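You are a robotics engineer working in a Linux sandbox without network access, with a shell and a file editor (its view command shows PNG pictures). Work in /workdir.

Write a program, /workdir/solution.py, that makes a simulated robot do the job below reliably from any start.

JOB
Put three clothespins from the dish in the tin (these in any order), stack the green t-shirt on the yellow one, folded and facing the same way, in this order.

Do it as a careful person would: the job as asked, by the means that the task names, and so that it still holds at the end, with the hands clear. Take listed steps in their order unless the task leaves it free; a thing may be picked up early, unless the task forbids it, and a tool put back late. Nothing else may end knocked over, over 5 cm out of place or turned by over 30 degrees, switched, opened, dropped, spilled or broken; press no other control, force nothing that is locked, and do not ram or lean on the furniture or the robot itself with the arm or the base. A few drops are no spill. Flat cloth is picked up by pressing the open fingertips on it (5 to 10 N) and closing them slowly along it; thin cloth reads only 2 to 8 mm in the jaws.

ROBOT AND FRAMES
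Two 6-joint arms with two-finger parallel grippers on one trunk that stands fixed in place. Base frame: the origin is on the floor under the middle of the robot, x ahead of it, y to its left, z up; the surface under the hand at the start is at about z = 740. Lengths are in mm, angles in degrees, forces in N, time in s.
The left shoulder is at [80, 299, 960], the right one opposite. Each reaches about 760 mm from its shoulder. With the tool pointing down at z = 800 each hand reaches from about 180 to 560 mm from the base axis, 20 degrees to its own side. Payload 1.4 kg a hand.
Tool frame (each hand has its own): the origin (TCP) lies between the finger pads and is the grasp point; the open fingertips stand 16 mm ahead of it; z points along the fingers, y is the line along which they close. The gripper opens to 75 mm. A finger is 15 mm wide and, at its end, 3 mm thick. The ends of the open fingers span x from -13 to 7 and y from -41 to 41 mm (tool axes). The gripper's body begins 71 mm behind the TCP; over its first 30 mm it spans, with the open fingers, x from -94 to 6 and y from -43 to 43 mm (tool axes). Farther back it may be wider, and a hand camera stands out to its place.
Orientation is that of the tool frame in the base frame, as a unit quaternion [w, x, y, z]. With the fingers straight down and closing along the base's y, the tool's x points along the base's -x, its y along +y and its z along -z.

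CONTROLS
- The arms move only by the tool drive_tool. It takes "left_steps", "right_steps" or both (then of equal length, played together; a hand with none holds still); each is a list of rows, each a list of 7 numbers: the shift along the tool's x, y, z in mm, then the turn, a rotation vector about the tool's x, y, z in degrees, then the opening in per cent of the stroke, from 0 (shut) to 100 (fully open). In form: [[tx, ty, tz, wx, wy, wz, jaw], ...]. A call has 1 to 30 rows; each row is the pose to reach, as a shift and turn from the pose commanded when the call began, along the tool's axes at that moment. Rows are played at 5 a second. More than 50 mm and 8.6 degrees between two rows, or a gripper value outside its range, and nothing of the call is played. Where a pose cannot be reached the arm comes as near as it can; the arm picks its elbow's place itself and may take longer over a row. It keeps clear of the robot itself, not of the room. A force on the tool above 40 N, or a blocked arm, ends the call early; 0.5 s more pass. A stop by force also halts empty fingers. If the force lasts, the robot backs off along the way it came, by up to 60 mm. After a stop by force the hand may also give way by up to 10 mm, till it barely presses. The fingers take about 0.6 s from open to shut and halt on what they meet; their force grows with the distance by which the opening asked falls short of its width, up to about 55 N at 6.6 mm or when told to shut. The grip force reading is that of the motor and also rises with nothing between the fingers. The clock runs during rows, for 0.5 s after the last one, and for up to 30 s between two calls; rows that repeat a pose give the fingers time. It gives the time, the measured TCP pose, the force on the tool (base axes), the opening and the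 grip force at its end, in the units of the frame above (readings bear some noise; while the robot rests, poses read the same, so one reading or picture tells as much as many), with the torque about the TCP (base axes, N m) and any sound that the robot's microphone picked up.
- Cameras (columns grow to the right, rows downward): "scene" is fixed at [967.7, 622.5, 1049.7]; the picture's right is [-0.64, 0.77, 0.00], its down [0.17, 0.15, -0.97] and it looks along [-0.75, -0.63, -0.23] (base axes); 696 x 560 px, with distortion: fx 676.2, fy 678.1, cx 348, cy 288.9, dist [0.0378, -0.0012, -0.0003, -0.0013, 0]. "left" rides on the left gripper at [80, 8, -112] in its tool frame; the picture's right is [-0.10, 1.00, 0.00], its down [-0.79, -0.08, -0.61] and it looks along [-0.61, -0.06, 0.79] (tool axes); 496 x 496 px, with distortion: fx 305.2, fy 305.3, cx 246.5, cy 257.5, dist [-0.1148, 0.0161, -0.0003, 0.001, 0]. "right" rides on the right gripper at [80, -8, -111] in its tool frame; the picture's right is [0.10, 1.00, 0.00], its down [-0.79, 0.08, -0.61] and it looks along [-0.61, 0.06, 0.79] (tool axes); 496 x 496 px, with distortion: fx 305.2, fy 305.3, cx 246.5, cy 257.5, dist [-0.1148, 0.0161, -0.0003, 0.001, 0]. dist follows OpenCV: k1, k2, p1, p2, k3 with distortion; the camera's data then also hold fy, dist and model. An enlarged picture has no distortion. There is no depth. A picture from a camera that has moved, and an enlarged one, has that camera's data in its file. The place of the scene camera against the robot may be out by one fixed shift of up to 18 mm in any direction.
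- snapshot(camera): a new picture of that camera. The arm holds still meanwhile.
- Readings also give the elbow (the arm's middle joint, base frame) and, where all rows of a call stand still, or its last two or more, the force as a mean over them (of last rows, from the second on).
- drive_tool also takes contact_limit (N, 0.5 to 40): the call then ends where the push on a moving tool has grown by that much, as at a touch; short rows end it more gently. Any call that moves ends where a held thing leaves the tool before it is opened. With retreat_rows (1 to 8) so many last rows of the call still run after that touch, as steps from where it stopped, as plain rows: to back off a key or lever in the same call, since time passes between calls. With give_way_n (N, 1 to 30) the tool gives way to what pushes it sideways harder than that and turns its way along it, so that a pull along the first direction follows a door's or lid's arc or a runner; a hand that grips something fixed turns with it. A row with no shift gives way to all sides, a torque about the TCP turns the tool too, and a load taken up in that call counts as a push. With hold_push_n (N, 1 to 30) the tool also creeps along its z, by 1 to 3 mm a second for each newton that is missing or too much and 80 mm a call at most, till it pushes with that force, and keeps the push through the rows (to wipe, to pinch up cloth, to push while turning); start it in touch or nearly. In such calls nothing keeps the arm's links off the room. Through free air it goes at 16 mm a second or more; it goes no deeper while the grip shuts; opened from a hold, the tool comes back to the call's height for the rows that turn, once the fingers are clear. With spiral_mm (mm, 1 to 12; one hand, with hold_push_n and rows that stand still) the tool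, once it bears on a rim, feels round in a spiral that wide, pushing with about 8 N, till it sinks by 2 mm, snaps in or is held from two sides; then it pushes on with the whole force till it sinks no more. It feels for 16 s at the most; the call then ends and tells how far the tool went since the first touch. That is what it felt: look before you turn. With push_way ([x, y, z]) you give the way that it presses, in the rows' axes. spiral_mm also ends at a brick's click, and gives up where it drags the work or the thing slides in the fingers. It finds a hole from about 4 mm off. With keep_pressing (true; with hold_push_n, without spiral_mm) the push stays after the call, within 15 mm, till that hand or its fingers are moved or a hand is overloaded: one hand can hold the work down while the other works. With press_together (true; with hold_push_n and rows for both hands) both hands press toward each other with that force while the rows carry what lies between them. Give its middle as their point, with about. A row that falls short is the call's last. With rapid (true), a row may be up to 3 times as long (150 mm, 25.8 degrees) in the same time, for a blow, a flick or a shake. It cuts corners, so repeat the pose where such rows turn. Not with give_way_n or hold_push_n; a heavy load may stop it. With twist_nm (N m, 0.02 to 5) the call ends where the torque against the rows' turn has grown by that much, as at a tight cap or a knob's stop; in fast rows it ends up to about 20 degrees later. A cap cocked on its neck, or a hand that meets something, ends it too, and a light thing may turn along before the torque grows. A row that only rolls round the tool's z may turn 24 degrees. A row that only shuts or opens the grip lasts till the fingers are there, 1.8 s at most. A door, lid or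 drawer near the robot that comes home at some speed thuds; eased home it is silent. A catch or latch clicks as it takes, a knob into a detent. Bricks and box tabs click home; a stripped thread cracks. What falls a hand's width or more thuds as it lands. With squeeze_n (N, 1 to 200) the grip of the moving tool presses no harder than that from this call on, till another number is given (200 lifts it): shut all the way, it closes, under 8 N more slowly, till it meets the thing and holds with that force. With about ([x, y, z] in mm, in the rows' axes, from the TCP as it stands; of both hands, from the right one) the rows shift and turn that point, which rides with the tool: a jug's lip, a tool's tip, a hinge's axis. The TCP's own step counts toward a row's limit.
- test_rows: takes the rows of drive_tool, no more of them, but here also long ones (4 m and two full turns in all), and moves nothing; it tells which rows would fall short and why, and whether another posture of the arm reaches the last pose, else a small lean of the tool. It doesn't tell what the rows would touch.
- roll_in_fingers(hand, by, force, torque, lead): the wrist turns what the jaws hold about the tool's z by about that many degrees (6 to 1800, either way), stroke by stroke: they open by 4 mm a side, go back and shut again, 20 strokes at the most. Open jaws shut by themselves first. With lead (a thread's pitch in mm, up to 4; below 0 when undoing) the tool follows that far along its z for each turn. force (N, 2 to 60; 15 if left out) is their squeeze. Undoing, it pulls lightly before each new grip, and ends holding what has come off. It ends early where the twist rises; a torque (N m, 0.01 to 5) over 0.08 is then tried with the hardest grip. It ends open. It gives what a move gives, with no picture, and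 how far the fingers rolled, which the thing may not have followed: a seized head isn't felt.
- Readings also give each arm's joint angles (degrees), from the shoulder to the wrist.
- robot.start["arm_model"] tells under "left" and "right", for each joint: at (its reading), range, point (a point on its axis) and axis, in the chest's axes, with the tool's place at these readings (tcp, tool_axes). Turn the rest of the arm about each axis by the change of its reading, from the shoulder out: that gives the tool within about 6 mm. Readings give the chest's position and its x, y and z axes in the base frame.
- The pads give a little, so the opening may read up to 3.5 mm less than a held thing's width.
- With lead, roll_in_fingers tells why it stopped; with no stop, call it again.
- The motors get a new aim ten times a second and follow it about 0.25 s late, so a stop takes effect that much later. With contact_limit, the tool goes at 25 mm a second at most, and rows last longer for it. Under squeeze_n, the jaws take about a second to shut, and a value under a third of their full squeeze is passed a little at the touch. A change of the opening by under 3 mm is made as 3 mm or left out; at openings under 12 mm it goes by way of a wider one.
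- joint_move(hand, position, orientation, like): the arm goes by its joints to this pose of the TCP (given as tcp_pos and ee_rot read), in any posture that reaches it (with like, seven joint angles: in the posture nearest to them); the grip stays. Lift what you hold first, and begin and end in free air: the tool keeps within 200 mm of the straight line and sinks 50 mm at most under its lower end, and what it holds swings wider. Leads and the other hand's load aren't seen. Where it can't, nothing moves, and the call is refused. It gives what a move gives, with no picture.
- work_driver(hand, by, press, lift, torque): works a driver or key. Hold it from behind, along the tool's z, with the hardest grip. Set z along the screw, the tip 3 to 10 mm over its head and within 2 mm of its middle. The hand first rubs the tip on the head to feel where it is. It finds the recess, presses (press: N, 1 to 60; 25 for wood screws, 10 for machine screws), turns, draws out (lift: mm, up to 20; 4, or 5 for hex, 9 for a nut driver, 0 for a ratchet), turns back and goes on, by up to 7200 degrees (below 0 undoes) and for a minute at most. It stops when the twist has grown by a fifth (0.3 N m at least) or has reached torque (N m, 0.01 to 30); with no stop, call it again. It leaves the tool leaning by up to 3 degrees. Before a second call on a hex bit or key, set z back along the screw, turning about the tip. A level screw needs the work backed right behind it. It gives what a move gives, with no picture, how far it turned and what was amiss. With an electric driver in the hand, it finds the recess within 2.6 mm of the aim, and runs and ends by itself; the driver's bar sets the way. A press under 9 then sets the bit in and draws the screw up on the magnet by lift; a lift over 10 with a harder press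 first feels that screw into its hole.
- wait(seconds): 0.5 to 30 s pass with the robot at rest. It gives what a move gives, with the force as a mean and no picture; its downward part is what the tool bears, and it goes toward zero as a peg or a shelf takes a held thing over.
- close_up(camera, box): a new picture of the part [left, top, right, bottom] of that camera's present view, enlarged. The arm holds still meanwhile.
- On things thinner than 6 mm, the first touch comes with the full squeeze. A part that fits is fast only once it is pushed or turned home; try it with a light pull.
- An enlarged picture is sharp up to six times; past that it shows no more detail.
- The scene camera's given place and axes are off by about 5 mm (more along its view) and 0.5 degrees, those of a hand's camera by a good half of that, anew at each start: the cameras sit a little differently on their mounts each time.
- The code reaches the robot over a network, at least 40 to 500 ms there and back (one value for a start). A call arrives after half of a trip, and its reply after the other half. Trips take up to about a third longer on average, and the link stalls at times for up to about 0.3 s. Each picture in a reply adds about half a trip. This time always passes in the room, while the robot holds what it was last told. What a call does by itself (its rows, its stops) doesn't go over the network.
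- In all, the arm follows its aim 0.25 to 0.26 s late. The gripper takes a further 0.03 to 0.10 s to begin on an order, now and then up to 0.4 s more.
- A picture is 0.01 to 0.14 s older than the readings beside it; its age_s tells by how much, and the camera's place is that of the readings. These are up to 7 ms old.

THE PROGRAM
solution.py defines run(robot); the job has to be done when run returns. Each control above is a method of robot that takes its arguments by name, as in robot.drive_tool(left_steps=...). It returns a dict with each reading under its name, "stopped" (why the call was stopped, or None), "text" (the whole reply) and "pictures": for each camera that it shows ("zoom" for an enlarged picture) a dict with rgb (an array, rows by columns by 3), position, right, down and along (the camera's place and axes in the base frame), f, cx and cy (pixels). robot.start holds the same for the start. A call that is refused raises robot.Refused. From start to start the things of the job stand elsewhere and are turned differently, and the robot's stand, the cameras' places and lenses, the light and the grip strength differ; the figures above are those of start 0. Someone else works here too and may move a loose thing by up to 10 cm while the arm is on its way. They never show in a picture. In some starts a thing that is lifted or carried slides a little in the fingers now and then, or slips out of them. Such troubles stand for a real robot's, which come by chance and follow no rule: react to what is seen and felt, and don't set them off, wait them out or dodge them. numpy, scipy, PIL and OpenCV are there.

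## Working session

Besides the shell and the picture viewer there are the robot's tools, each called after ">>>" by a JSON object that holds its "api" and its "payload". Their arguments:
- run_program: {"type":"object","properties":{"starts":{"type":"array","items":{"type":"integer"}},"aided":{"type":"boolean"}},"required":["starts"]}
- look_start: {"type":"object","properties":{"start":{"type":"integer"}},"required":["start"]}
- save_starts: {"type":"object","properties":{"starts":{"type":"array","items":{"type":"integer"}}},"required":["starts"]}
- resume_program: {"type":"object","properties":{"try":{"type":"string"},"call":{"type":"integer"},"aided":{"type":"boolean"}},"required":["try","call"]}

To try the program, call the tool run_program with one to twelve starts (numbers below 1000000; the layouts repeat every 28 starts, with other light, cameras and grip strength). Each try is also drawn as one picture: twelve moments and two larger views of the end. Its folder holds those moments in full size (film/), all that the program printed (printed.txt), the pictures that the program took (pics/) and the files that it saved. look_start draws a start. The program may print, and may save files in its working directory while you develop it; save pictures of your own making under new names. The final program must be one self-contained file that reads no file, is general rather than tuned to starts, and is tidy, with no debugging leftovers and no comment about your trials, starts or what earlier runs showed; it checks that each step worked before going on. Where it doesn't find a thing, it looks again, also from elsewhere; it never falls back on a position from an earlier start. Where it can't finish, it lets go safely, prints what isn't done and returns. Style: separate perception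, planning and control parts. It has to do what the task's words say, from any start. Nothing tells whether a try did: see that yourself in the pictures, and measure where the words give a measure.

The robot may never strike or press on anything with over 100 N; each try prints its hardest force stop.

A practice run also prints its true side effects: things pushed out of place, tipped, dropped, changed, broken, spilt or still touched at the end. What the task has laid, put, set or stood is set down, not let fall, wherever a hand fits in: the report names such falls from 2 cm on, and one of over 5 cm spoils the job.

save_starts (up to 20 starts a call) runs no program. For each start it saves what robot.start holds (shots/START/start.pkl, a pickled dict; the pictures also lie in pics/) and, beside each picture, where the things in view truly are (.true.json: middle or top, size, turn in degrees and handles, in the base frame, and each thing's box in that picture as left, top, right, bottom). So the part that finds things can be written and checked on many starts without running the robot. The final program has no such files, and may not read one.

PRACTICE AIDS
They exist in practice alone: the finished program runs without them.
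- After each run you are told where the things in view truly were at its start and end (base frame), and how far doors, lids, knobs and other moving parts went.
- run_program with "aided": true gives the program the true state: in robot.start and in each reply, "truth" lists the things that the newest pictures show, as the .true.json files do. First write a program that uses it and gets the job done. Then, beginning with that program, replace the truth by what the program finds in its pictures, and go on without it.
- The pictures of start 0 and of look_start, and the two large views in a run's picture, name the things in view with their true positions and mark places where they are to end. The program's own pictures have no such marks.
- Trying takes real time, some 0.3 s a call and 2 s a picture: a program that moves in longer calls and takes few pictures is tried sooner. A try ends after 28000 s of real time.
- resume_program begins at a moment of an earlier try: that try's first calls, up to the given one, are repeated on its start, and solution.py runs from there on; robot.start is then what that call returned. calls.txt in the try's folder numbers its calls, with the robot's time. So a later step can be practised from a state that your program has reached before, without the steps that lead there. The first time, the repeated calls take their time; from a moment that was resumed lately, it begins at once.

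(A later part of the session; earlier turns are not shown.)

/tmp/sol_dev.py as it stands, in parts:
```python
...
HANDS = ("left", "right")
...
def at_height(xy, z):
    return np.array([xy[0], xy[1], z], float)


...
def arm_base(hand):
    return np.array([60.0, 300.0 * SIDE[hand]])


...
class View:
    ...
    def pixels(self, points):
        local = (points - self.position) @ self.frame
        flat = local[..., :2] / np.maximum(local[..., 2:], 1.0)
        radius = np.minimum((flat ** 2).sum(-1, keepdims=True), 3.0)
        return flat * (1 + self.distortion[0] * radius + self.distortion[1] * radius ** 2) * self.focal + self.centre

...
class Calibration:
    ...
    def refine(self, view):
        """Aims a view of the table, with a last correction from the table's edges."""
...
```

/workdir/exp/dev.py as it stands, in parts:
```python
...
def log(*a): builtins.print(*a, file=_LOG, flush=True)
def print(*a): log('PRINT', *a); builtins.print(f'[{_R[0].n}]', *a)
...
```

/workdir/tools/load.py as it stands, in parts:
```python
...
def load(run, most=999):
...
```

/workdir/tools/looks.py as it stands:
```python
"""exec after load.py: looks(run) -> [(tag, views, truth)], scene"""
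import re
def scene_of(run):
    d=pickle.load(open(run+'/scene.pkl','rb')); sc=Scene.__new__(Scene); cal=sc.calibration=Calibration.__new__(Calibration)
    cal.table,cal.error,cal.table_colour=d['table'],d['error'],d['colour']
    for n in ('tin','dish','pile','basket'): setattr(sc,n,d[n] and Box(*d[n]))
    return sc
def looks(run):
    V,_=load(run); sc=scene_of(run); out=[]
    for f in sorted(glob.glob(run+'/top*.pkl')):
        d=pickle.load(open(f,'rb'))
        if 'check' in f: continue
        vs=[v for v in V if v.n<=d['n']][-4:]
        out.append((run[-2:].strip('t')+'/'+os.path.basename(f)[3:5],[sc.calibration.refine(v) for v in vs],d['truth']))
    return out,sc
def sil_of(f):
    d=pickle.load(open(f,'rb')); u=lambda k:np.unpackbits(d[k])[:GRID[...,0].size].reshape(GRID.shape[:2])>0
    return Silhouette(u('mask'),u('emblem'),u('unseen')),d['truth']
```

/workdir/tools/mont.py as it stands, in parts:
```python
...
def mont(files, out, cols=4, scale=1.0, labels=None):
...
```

View /workdir/v/a.jpg

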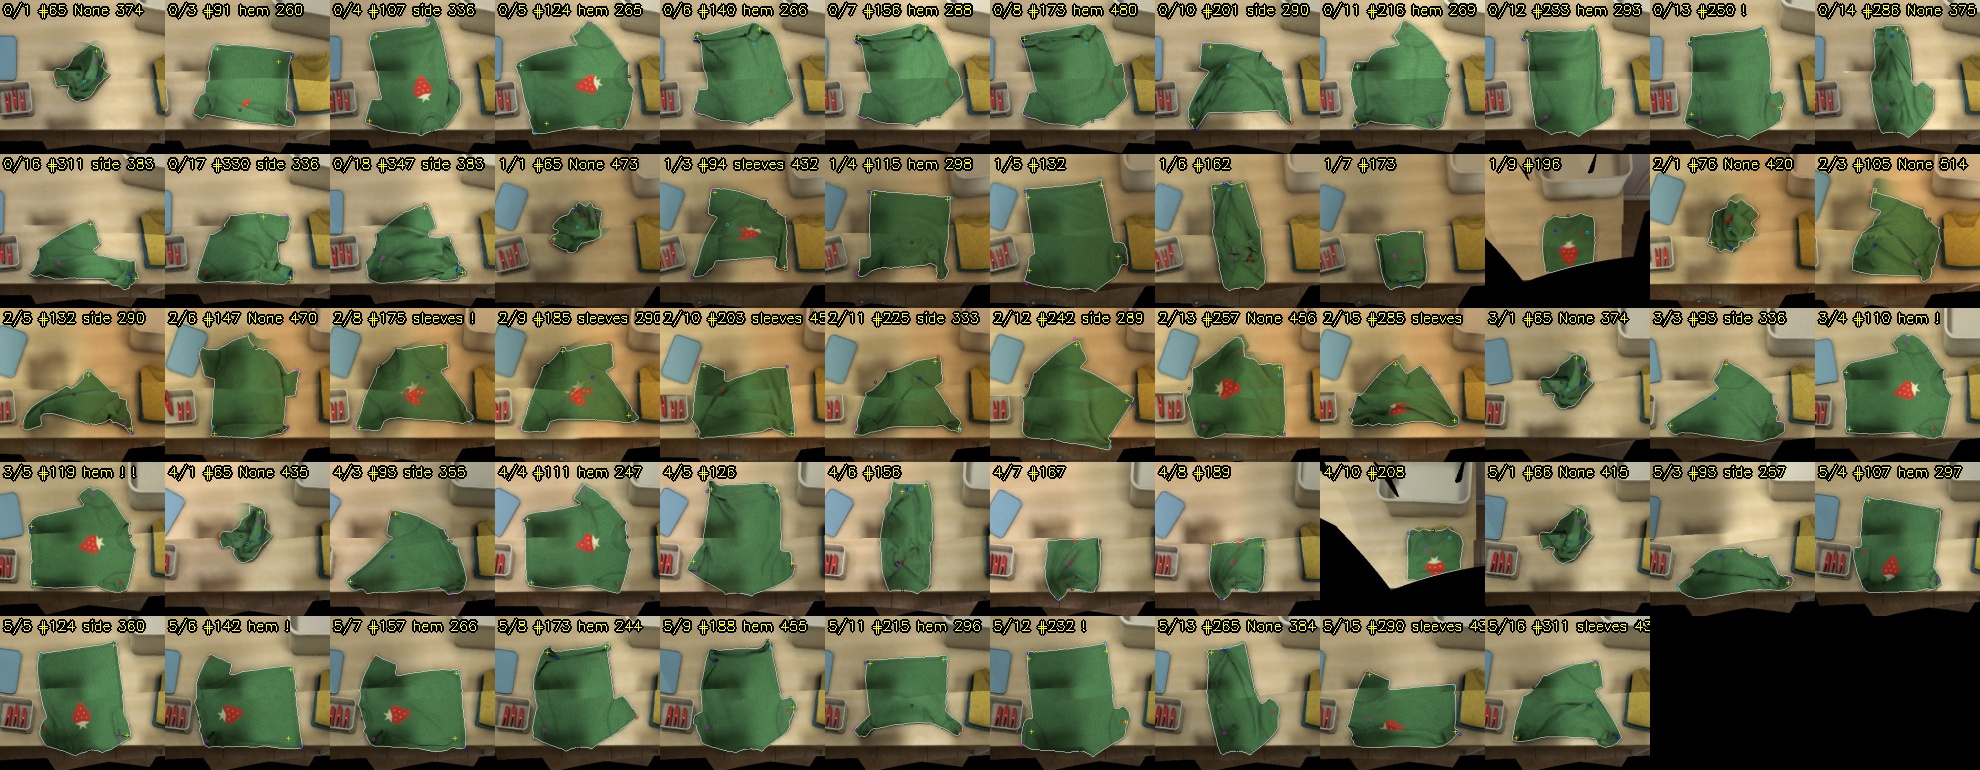

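View /workdir/v/b.jpg

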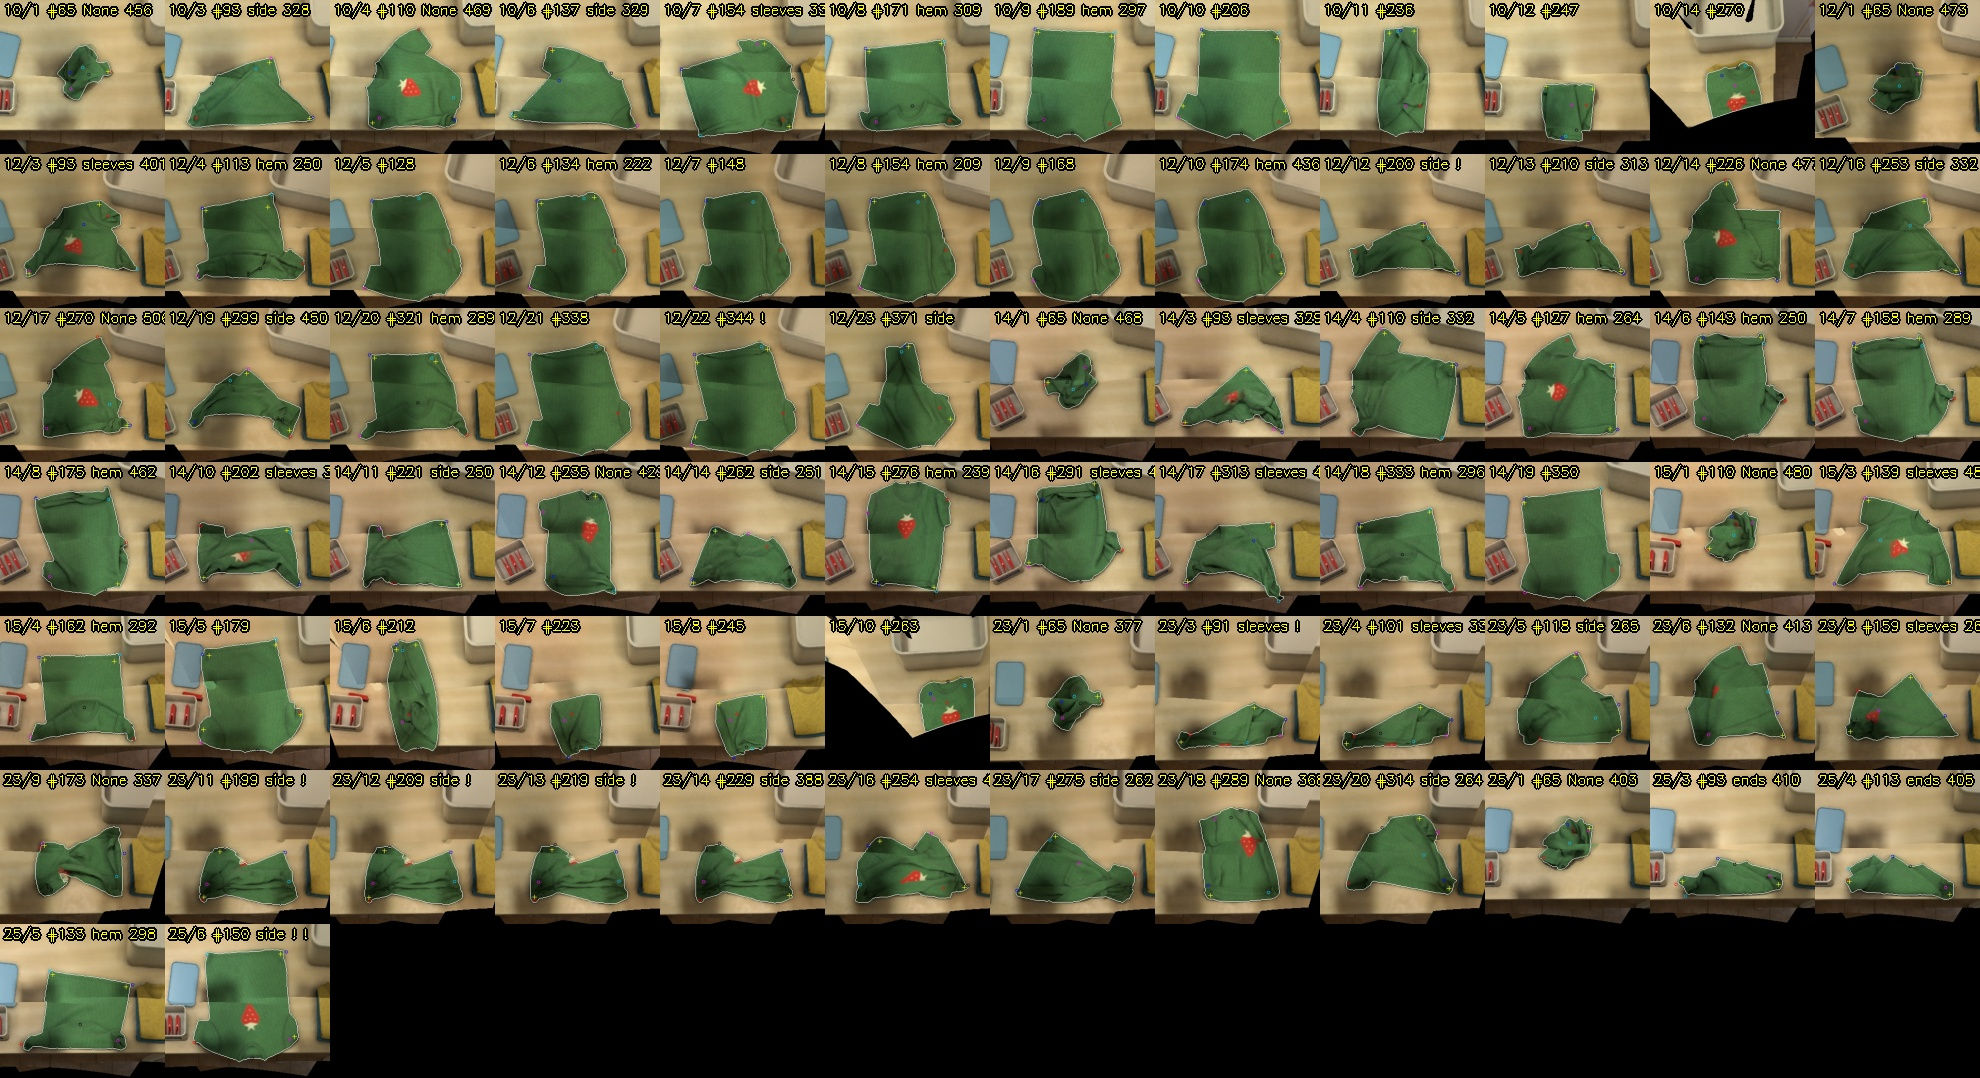

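View /workdir/v/c.jpg

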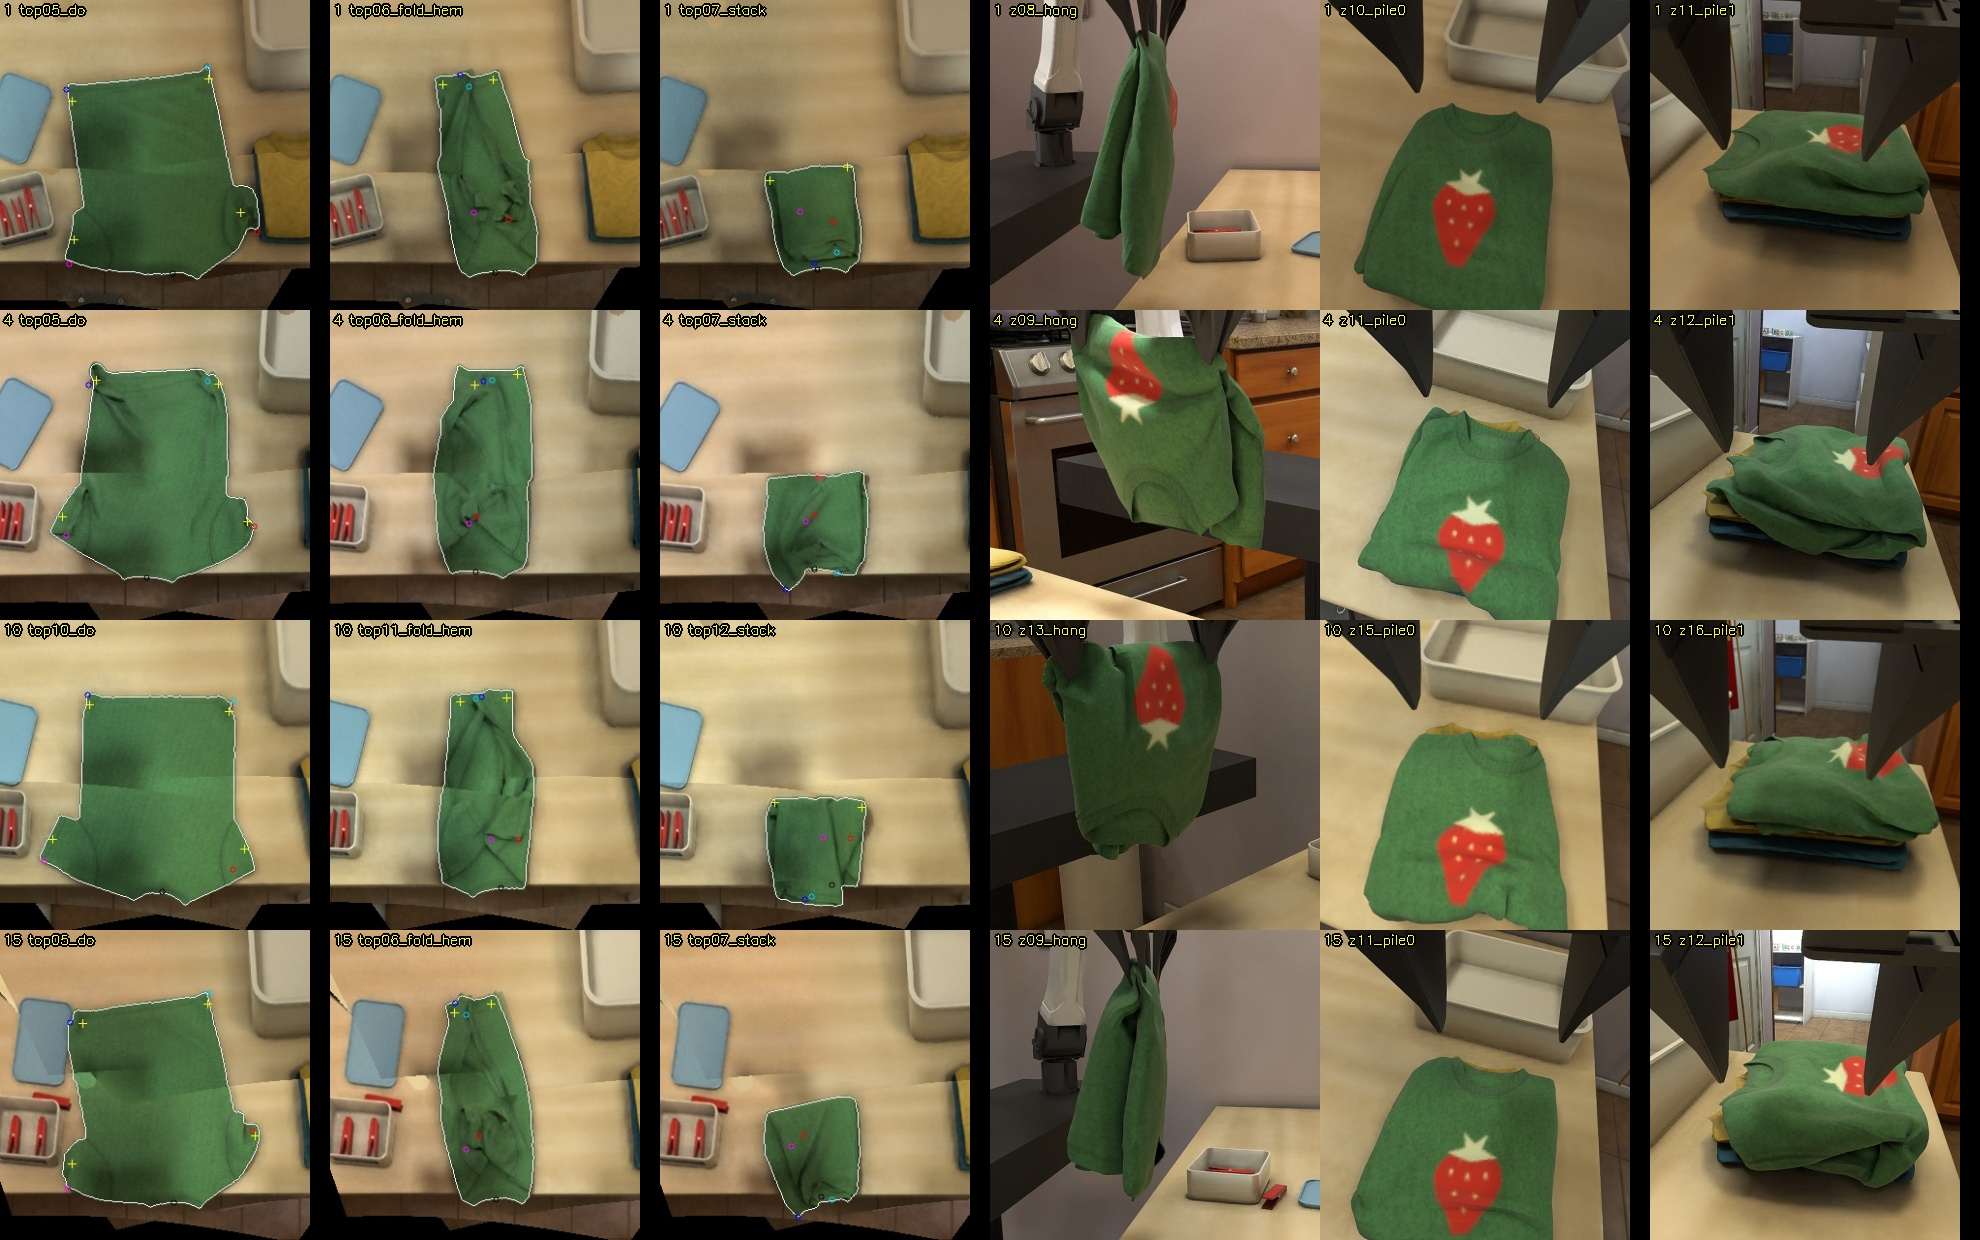

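```bash
cd /workdir; cat > /tmp/p1.py <<'E'
exec(open('tools/load.py').read())
import re
rows=[]
for run in sorted(glob.glob('runs/022_*')):
    calls=pickle.load(open(run+'/log.pkl','rb')); tags={}
    for l in open(run+'/log.txt'):
        m=re.match(r'#(\d+) t=\S+ real=\S+ (\S+)',l)
        if m: tags[int(m.group(1))]=m.group(2)
    for n,(name,kw,rep,_) in enumerate(calls,1):
        if tags.get(n)=='pinch/press_and_close':
            prev=calls[n-2][2]; nxt=calls[n][2] if n<len(calls) else rep
            for h in HANDS:
                if h+'_steps' in kw:
                    p=np.array(rep[h+'_tcp_pos']); w,x,y,z=rep[h+'_ee_rot']; R=Rotation.from_quat([x,y,z,w]).as_matrix()
                    d=np.array(kw[h+'_steps'][-1][:3])@R.T
                    rows.append((np.linalg.norm(p[:2]-arm_base(h)),np.degrees(np.arccos(-R[2,2])),(p+16*R[:,2])[2],rep[h+'_wrist_force'][2],prev[h+'_wrist_force'][2],-d[2],prev[h+'_tcp_pos'][2]-p[2],nxt.get(h+'_grip_width',-1),bool(rep['stopped']),int(run.split('start')[1]),n,h=='left'))
A=np.array(rows,float)
for lo in range(200,760,50):
    m=(A[:,0]>=lo)&(A[:,0]<lo+50)
    if m.any(): print(lo,m.sum(),'lean',A[m,1].mean().round(),'tipz',np.percentile(A[m,2],[10,50,90]),'Fz',np.percentile(A[m,3],[10,50,90,100]),'pre',A[m,4].mean().round(1),'w',np.percentile(A[m,7],[10,50,90]),'miss',(A[m,7]<.8).sum(),'stop',A[m,8].sum())
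print(A[A[:,8]>0]); print(A[(A[:,7]<.8)])
E
timeout 300 python3 /tmp/p1.py; for s in 1 4 10 15; do echo == $s; grep -n -A14 'LOOK.*fold_hem' runs/022_start$s/log.txt | cut -c1-230 | head -9; done
```

```text
200 13 lean 9.0 tipz [740.6 741.8 746.6] Fz [ 5.1 25.3 29.1 29.4] pre 1.3 w [ 3.4  7.  40.2] miss 0 stop 5.0
250 21 lean 7.0 tipz [740.5 741.4 743.5] Fz [13.4 19.6 24.8 27.1] pre 1.7 w [ 3.3  4.1 13.2] miss 0 stop 1.0
300 30 lean 6.0 tipz [739.1 741.  743.5] Fz [ 9.9 16.6 23.5 27.9] pre 1.2 w [0.  3.  4.6] miss 6 stop 1.0
350 6 lean 11.0 tipz [741.  741.7 744.8] Fz [11.4 13.8 15.4 15.9] pre 1.5 w [2.5 3.1 3.6] miss 0 stop 0.0
400 7 lean 19.0 tipz [743.3 746.1 747.1] Fz [ 7.2 14.5 21.6 24.4] pre 0.6 w [ 3.3  7.3 20.7] miss 0 stop 1.0
450 24 lean 14.0 tipz [740.4 743.6 749.8] Fz [ 7.  11.1 18.  22.5] pre 1.2 w [2.7 3.6 5.8] miss 0 stop 0.0
500 30 lean 16.0 tipz [740.4 742.  746.4] Fz [ 3.7  9.1 15.6 19.5] pre 0.9 w [2.2 3.2 4. ] miss 2 stop 1.0
550 39 lean 31.0 tipz [742.2 746.1 751.4] Fz [ 2.2  6.7 12.5 19.1] pre 0.8 w [ 2.   3.1 39.8] miss 0 stop 4.0
600 42 lean 39.0 tipz [741.6 746.3 752.8] Fz [ 2.   5.4  9.2 16.6] pre 1.0 w [2.3 3.5 4.6] miss 1 stop 0.0
650 16 lean 51.0 tipz [746.9 752.  769.4] Fz [ 4.3  5.8 10.9 12. ] pre 0.6 w [2.4 3.2 4. ] miss 0 stop 0.0
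[[539.5  14.6 743.1   1.8  -1.9  50.5  46.1  40.2   1.   12.  202.    1. ]
 [302.6   5.8 740.7   2.8   1.6  50.5  45.7  39.8   1.   12.  202.    0. ]
 [216.    6.9 741.4   5.   -2.1  54.5  40.8  35.9   1.   12.  363.    1. ]
 [282.6  19.3 749.9  13.1   2.4  50.5  41.3  39.8   1.    2.  177.    1. ]
 [578.7  25.3 747.2   0.2   0.7  50.5  43.3  39.8   1.    2.  177.    0. ]
 [232.4   2.5 746.9   5.4   0.8  50.5  40.7  40.3   1.   23.   93.    1. ]
 [447.3   0.9 744.2   2.2  -0.2  50.5  42.4  39.9   1.   23.   93.    0. ]
 [249.7  29.6 748.3   0.2   2.   50.5  41.8  39.9   1.   23.  201.    1. ]
 [593.5  29.5 751.3   1.8   1.   50.5  38.6  39.9   1.   23.  201.    0. ]
 [233.6  23.  745.2   5.8   2.4  50.5  41.6  39.9   1.   23.  211.    1. ]
 [598.1  32.4 751.9   1.9   1.4  50.5  36.6  40.3   1.   23.  211.    0. ]
 [239.6  19.5 744.8   9.7   1.5  50.5  42.1  40.3   1.   23.  221.    1. ]
 [594.8  31.4 751.    1.9   0.7  50.5  36.7  40.3   1.   23.  221.    0. ]]
[[323.4   8.9 739.6  14.7   1.1  50.5  47.1   0.    0.    0.  265.    1. ]
 [307.8   1.4 738.9   9.2   2.7  50.5  48.1   0.    0.    0.  274.    0. ]
 [307.6   1.7 738.3  16.8  -2.3  54.5  47.2   0.    0.    0.  277.    0. ]
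 [336.5   3.4 740.9  11.    0.3  50.5  47.8   0.    0.   15.  200.    0. ]
 [628.7  46.  763.3  14.    1.2  50.3  28.5   0.    0.    2.  187.    1. ]
 [531.3  24.2 752.   15.4   2.2  50.3  36.5   0.    0.    5.  144.    0. ]
 [528.6  22.9 743.   10.7  -1.3  54.4  43.5   0.    0.    5.  147.    0. ]
 [314.    1.4 739.1   8.6   1.7  50.5  49.4   0.    0.    5.  253.    0. ]
 [313.6   1.2 737.9  20.6  -0.8  54.5  46.5   0.    0.    5.  256.    0. ]]
== 1
171:LOOK 6 fold_hem call 162 area 68184 middle [453.5 -54.6] emblem 0 {'own_corners': [[664.0, -3.0, 754.0], [640.0, -22.0, 771.0], [366.0, -103.0, 764.0], [380.0, -32.0, 771.0]], 'neck': [257.0, -75.0, 731.0], 'lies_open': 0.49, 
172-PINCH left [645.5  33.4] 45
173-PINCH right [655.4 -71.5] 50
174-#163 t=262.4 real=853 fold_hem/pinch r9 L [640.  44. 799.] w45.9 F9 R [648. -82. 800.] w45.9 F12 
175-#164 t=263.6 real=858 pinch/press_and_close r3 L [648.  35. 766.] w45.9 F12 R [651. -80. 754.] w45.9 F10 
176-#165 t=265.4 real=871 press_and_close/shut r6 L [638.  40. 773.] w2.7 F6 R [649. -79. 758.] w4.1 F6 
177-#166 t=268.9 real=895 fold_hem/fold_over r14 L [311. -12. 790.] w2.7 F3 R [ 321. -134.  776.] w4.1 F4 
178-#167 t=271.3 real=909 fold_over/let_go r9 L [265.  43. 957.] w23.5 F4 R [ 297. -200.  943.] w24.1 F2 
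179-#168 t=274.5 real=911 stack/look_at_shirt r13 L [ 290.   89. 1060.] w74.5 F3 R [ 291. -182. 1061.] w74.8 F2 
== 4
164:LOOK 6 fold_hem call 156 area 76620 middle [482.5 -46.9] emblem 0 {'own_corners': [[673.0, -43.0, 762.0], [675.0, -62.0, 748.0], [393.0, -29.0, 759.0], [378.0, -14.0, 756.0]], 'neck': [278.0, -28.0, 742.0], 'lies_open': 0.54, 
165-PINCH left [665.6 -24.3] 189
166-PINCH right [ 687.7 -112.9] 55
167-#157 t=253.9 real=783 fold_hem/pinch r8 L [657. -16. 801.] w46.3 F9 R [ 681. -122.  804.] w46.0 F4 
168-#158 t=255.1 real=788 pinch/press_and_close r3 L [666. -23. 769.] w46.3 F8 R [ 687. -118.  763.] w46.0 F12 
169-#159 t=256.9 real=801 press_and_close/shut r6 L [657. -18. 776.] w3.9 F9 R [ 681. -118.  771.] w3.1 F10 
170-#160 t=260.4 real=828 fold_hem/fold_over r14 L [306.  -5. 795.] w3.6 F2 R [ 326. -110.  786.] w3.1 F3 
171-#161 t=262.8 real=844 fold_over/let_go r9 L [273.  57. 961.] w23.7 F2 R [ 290. -170.  954.] w24.2 F5 
172-#162 t=265.9 real=847 stack/look_at_shirt r12 L [ 290.   55. 1060.] w74.6 F4 R [ 290. -214. 1060.] w74.9 F3 
== 10
261:LOOK 11 fold_hem call 236 area 69740 middle [453.1  89.2] emblem 0 {'own_corners': [[660.0, 97.0, 751.0], [656.0, 109.0, 769.0], [366.0, 21.0, 759.0], [366.0, 77.0, 749.0]], 'neck': [266.0, 56.0, 738.0], 'lies_open': 0.48, 'to
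262-PINCH left [650.6 141.9] 45
263-PINCH right [659.9  45.4] 61
264-#237 t=456.2 real=1793 fold_hem/pinch r9 L [646. 152. 804.] w46.0 F4 R [650.  36. 802.] w45.8 F7 
265-#238 t=457.7 real=1798 pinch/press_and_close r3 L [648. 150. 757.] w46.0 F4 R [655.  39. 760.] w45.8 F11 
266-#239 t=459.8 real=1813 press_and_close/shut r6 L [646. 149. 764.] w4.0 F8 R [650.  39. 767.] w2.4 F3 
267-#240 t=463.6 real=1840 fold_hem/fold_over r14 L [291. 166. 780.] w4.0 F2 R [301.  56. 786.] w2.4 F2 
268-#241 t=466.2 real=1865 fold_over/let_go r9 L [261. 230. 946.] w24.0 F2 R [261.  -7. 951.] w24.4 F3 
269-#242 t=469.5 real=1869 stack/look_at_shirt r12 L [ 291.  206. 1060.] w75.0 F3 R [ 288.  -64. 1059.] w75.0 F3 
== 15
232:LOOK 6 fold_hem call 212 area 67836 middle [ 459.2 -101.3] emblem 0 {'own_corners': [[668.0, -40.0, 764.0], [645.0, -62.0, 768.0], [394.0, -88.0, 765.0], [367.0, -61.0, 755.0]], 'neck': [263.0, -124.0, 737.0], 'lies_open': 0.4
233-PINCH left [649.  -37.8] 74
234-PINCH right [ 667.5 -113.4] 51
235-#213 t=315.4 real=912 fold_hem/pinch r10 L [639. -31. 804.] w46.0 F1 R [ 663. -124.  802.] w45.6 F11 
236-#214 t=316.6 real=917 pinch/press_and_close r3 L [645. -35. 764.] w46.0 F6 R [ 664. -123.  755.] w45.6 F9 
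237-#215 t=318.5 real=933 press_and_close/shut r6 L [640. -33. 772.] w3.9 F6 R [ 663. -122.  763.] w3.3 F8 
238-#216 t=322.0 real=962 fold_hem/fold_over r14 L [292. -85. 790.] w3.9 F3 R [ 313. -177.  780.] w3.3 F2 
239-#217 t=324.4 real=977 fold_over/let_go r9 L [246. -29. 956.] w23.8 F2 R [ 289. -244.  949.] w24.3 F4 
240-#218 t=327.7 real=981 stack/look_at_shirt r13 L [ 290.  -19. 1060.] w74.8 F6 R [ 292. -289. 1060.] w74.8 F2 
```

```bash
cd /workdir; cat > /tmp/p2.py <<'E'
exec(open('tools/load.py').read()); exec(open('tools/looks.py').read())
ims=[];L=[]
for run,k in (('022_start0',13),('022_start0',14),('022_start5',12),('022_start5',13),('022_start15',5),('022_start12',22)):
    run='runs/'+run; V,_=load(run); sc=scene_of(run)
    d=pickle.load(open(glob.glob(run+f'/top{k:02d}*.pkl')[0],'rb'))
    vs=[sc.calibration.refine(v) for v in V if d['n']-6<v.n<=d['n']]
    txt=open(run+'/log.txt').read().split(f'LOOK {k} ')[1].split('LOOK')[0]
    P=[np.array(m.split(),float) for m in re.findall(r'PINCH \w+ \[([^\]]*)\]',txt)]
    print(run,k,P,d['truth']['own_corners'])
    v=vs[0 if '12' in run else 1]; im=np.ascontiguousarray(v.rgb[...,::-1])
    for p in P: cv2.drawMarker(im,tuple(int(c) for c in v.pixels(at_height(p,741))),(0,255,255),cv2.MARKER_CROSS,6,1)
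    ims.append(cv2.resize(im[120:,:],None,fx=1.3,fy=1.3)); L.append(run[-7:]+f'/{k}')
mont(ims,'v/a.jpg',3,1.0,L)
E
timeout 500 python3 /tmp/p2.py
```

```text
runs/022_start0 13 [array([618.6, 130.2]), array([ 641.2, -162.9]), array([335.4, 122.4]), array([ 361.8, -220.6])] [[613.0, 129.0, 742.0], [656.0, -148.0, 744.0], [364.0, -199.0, 741.0], [303.0, 88.0, 750.0]]
runs/022_start0 14 [array([666.9, -46.8])] [[638.0, -27.0, 754.0], [655.0, -25.0, 770.0], [404.0, -170.0, 741.0], [359.0, -7.0, 749.0]]
runs/022_start5 12 [array([612.5, 142.3]), array([ 643.5, -156.1]), array([329., 133.]), array([ 366.8, -232.1])] [[633.0, 144.0, 742.0], [671.0, -153.0, 742.0], [366.0, -216.0, 741.0], [276.0, 172.0, 751.0]]
runs/022_start5 13 [array([636.7,  50.7])] [[646.0, 3.0, 753.0], [656.0, -17.0, 755.0], [400.0, -190.0, 741.0], [325.0, -2.0, 751.0]]
runs/022_start15 5 [array([626.3,  44.9]), array([ 666.3, -213. ]), array([336.6,  66.8]), array([ 395. , -310.7])] [[629.0, 71.0, 746.0], [689.0, -215.0, 746.0], [404.0, -306.0, 750.0], [286.0, 76.0, 742.0]]
runs/022_start12 22 [array([566.9, 258.9]), array([620., -13.]), array([277.1, 266.5])] [[599.0, 270.0, 742.0], [628.0, 11.0, 750.0], [368.0, -73.0, 741.0], [247.0, 280.0, 749.0]]
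```

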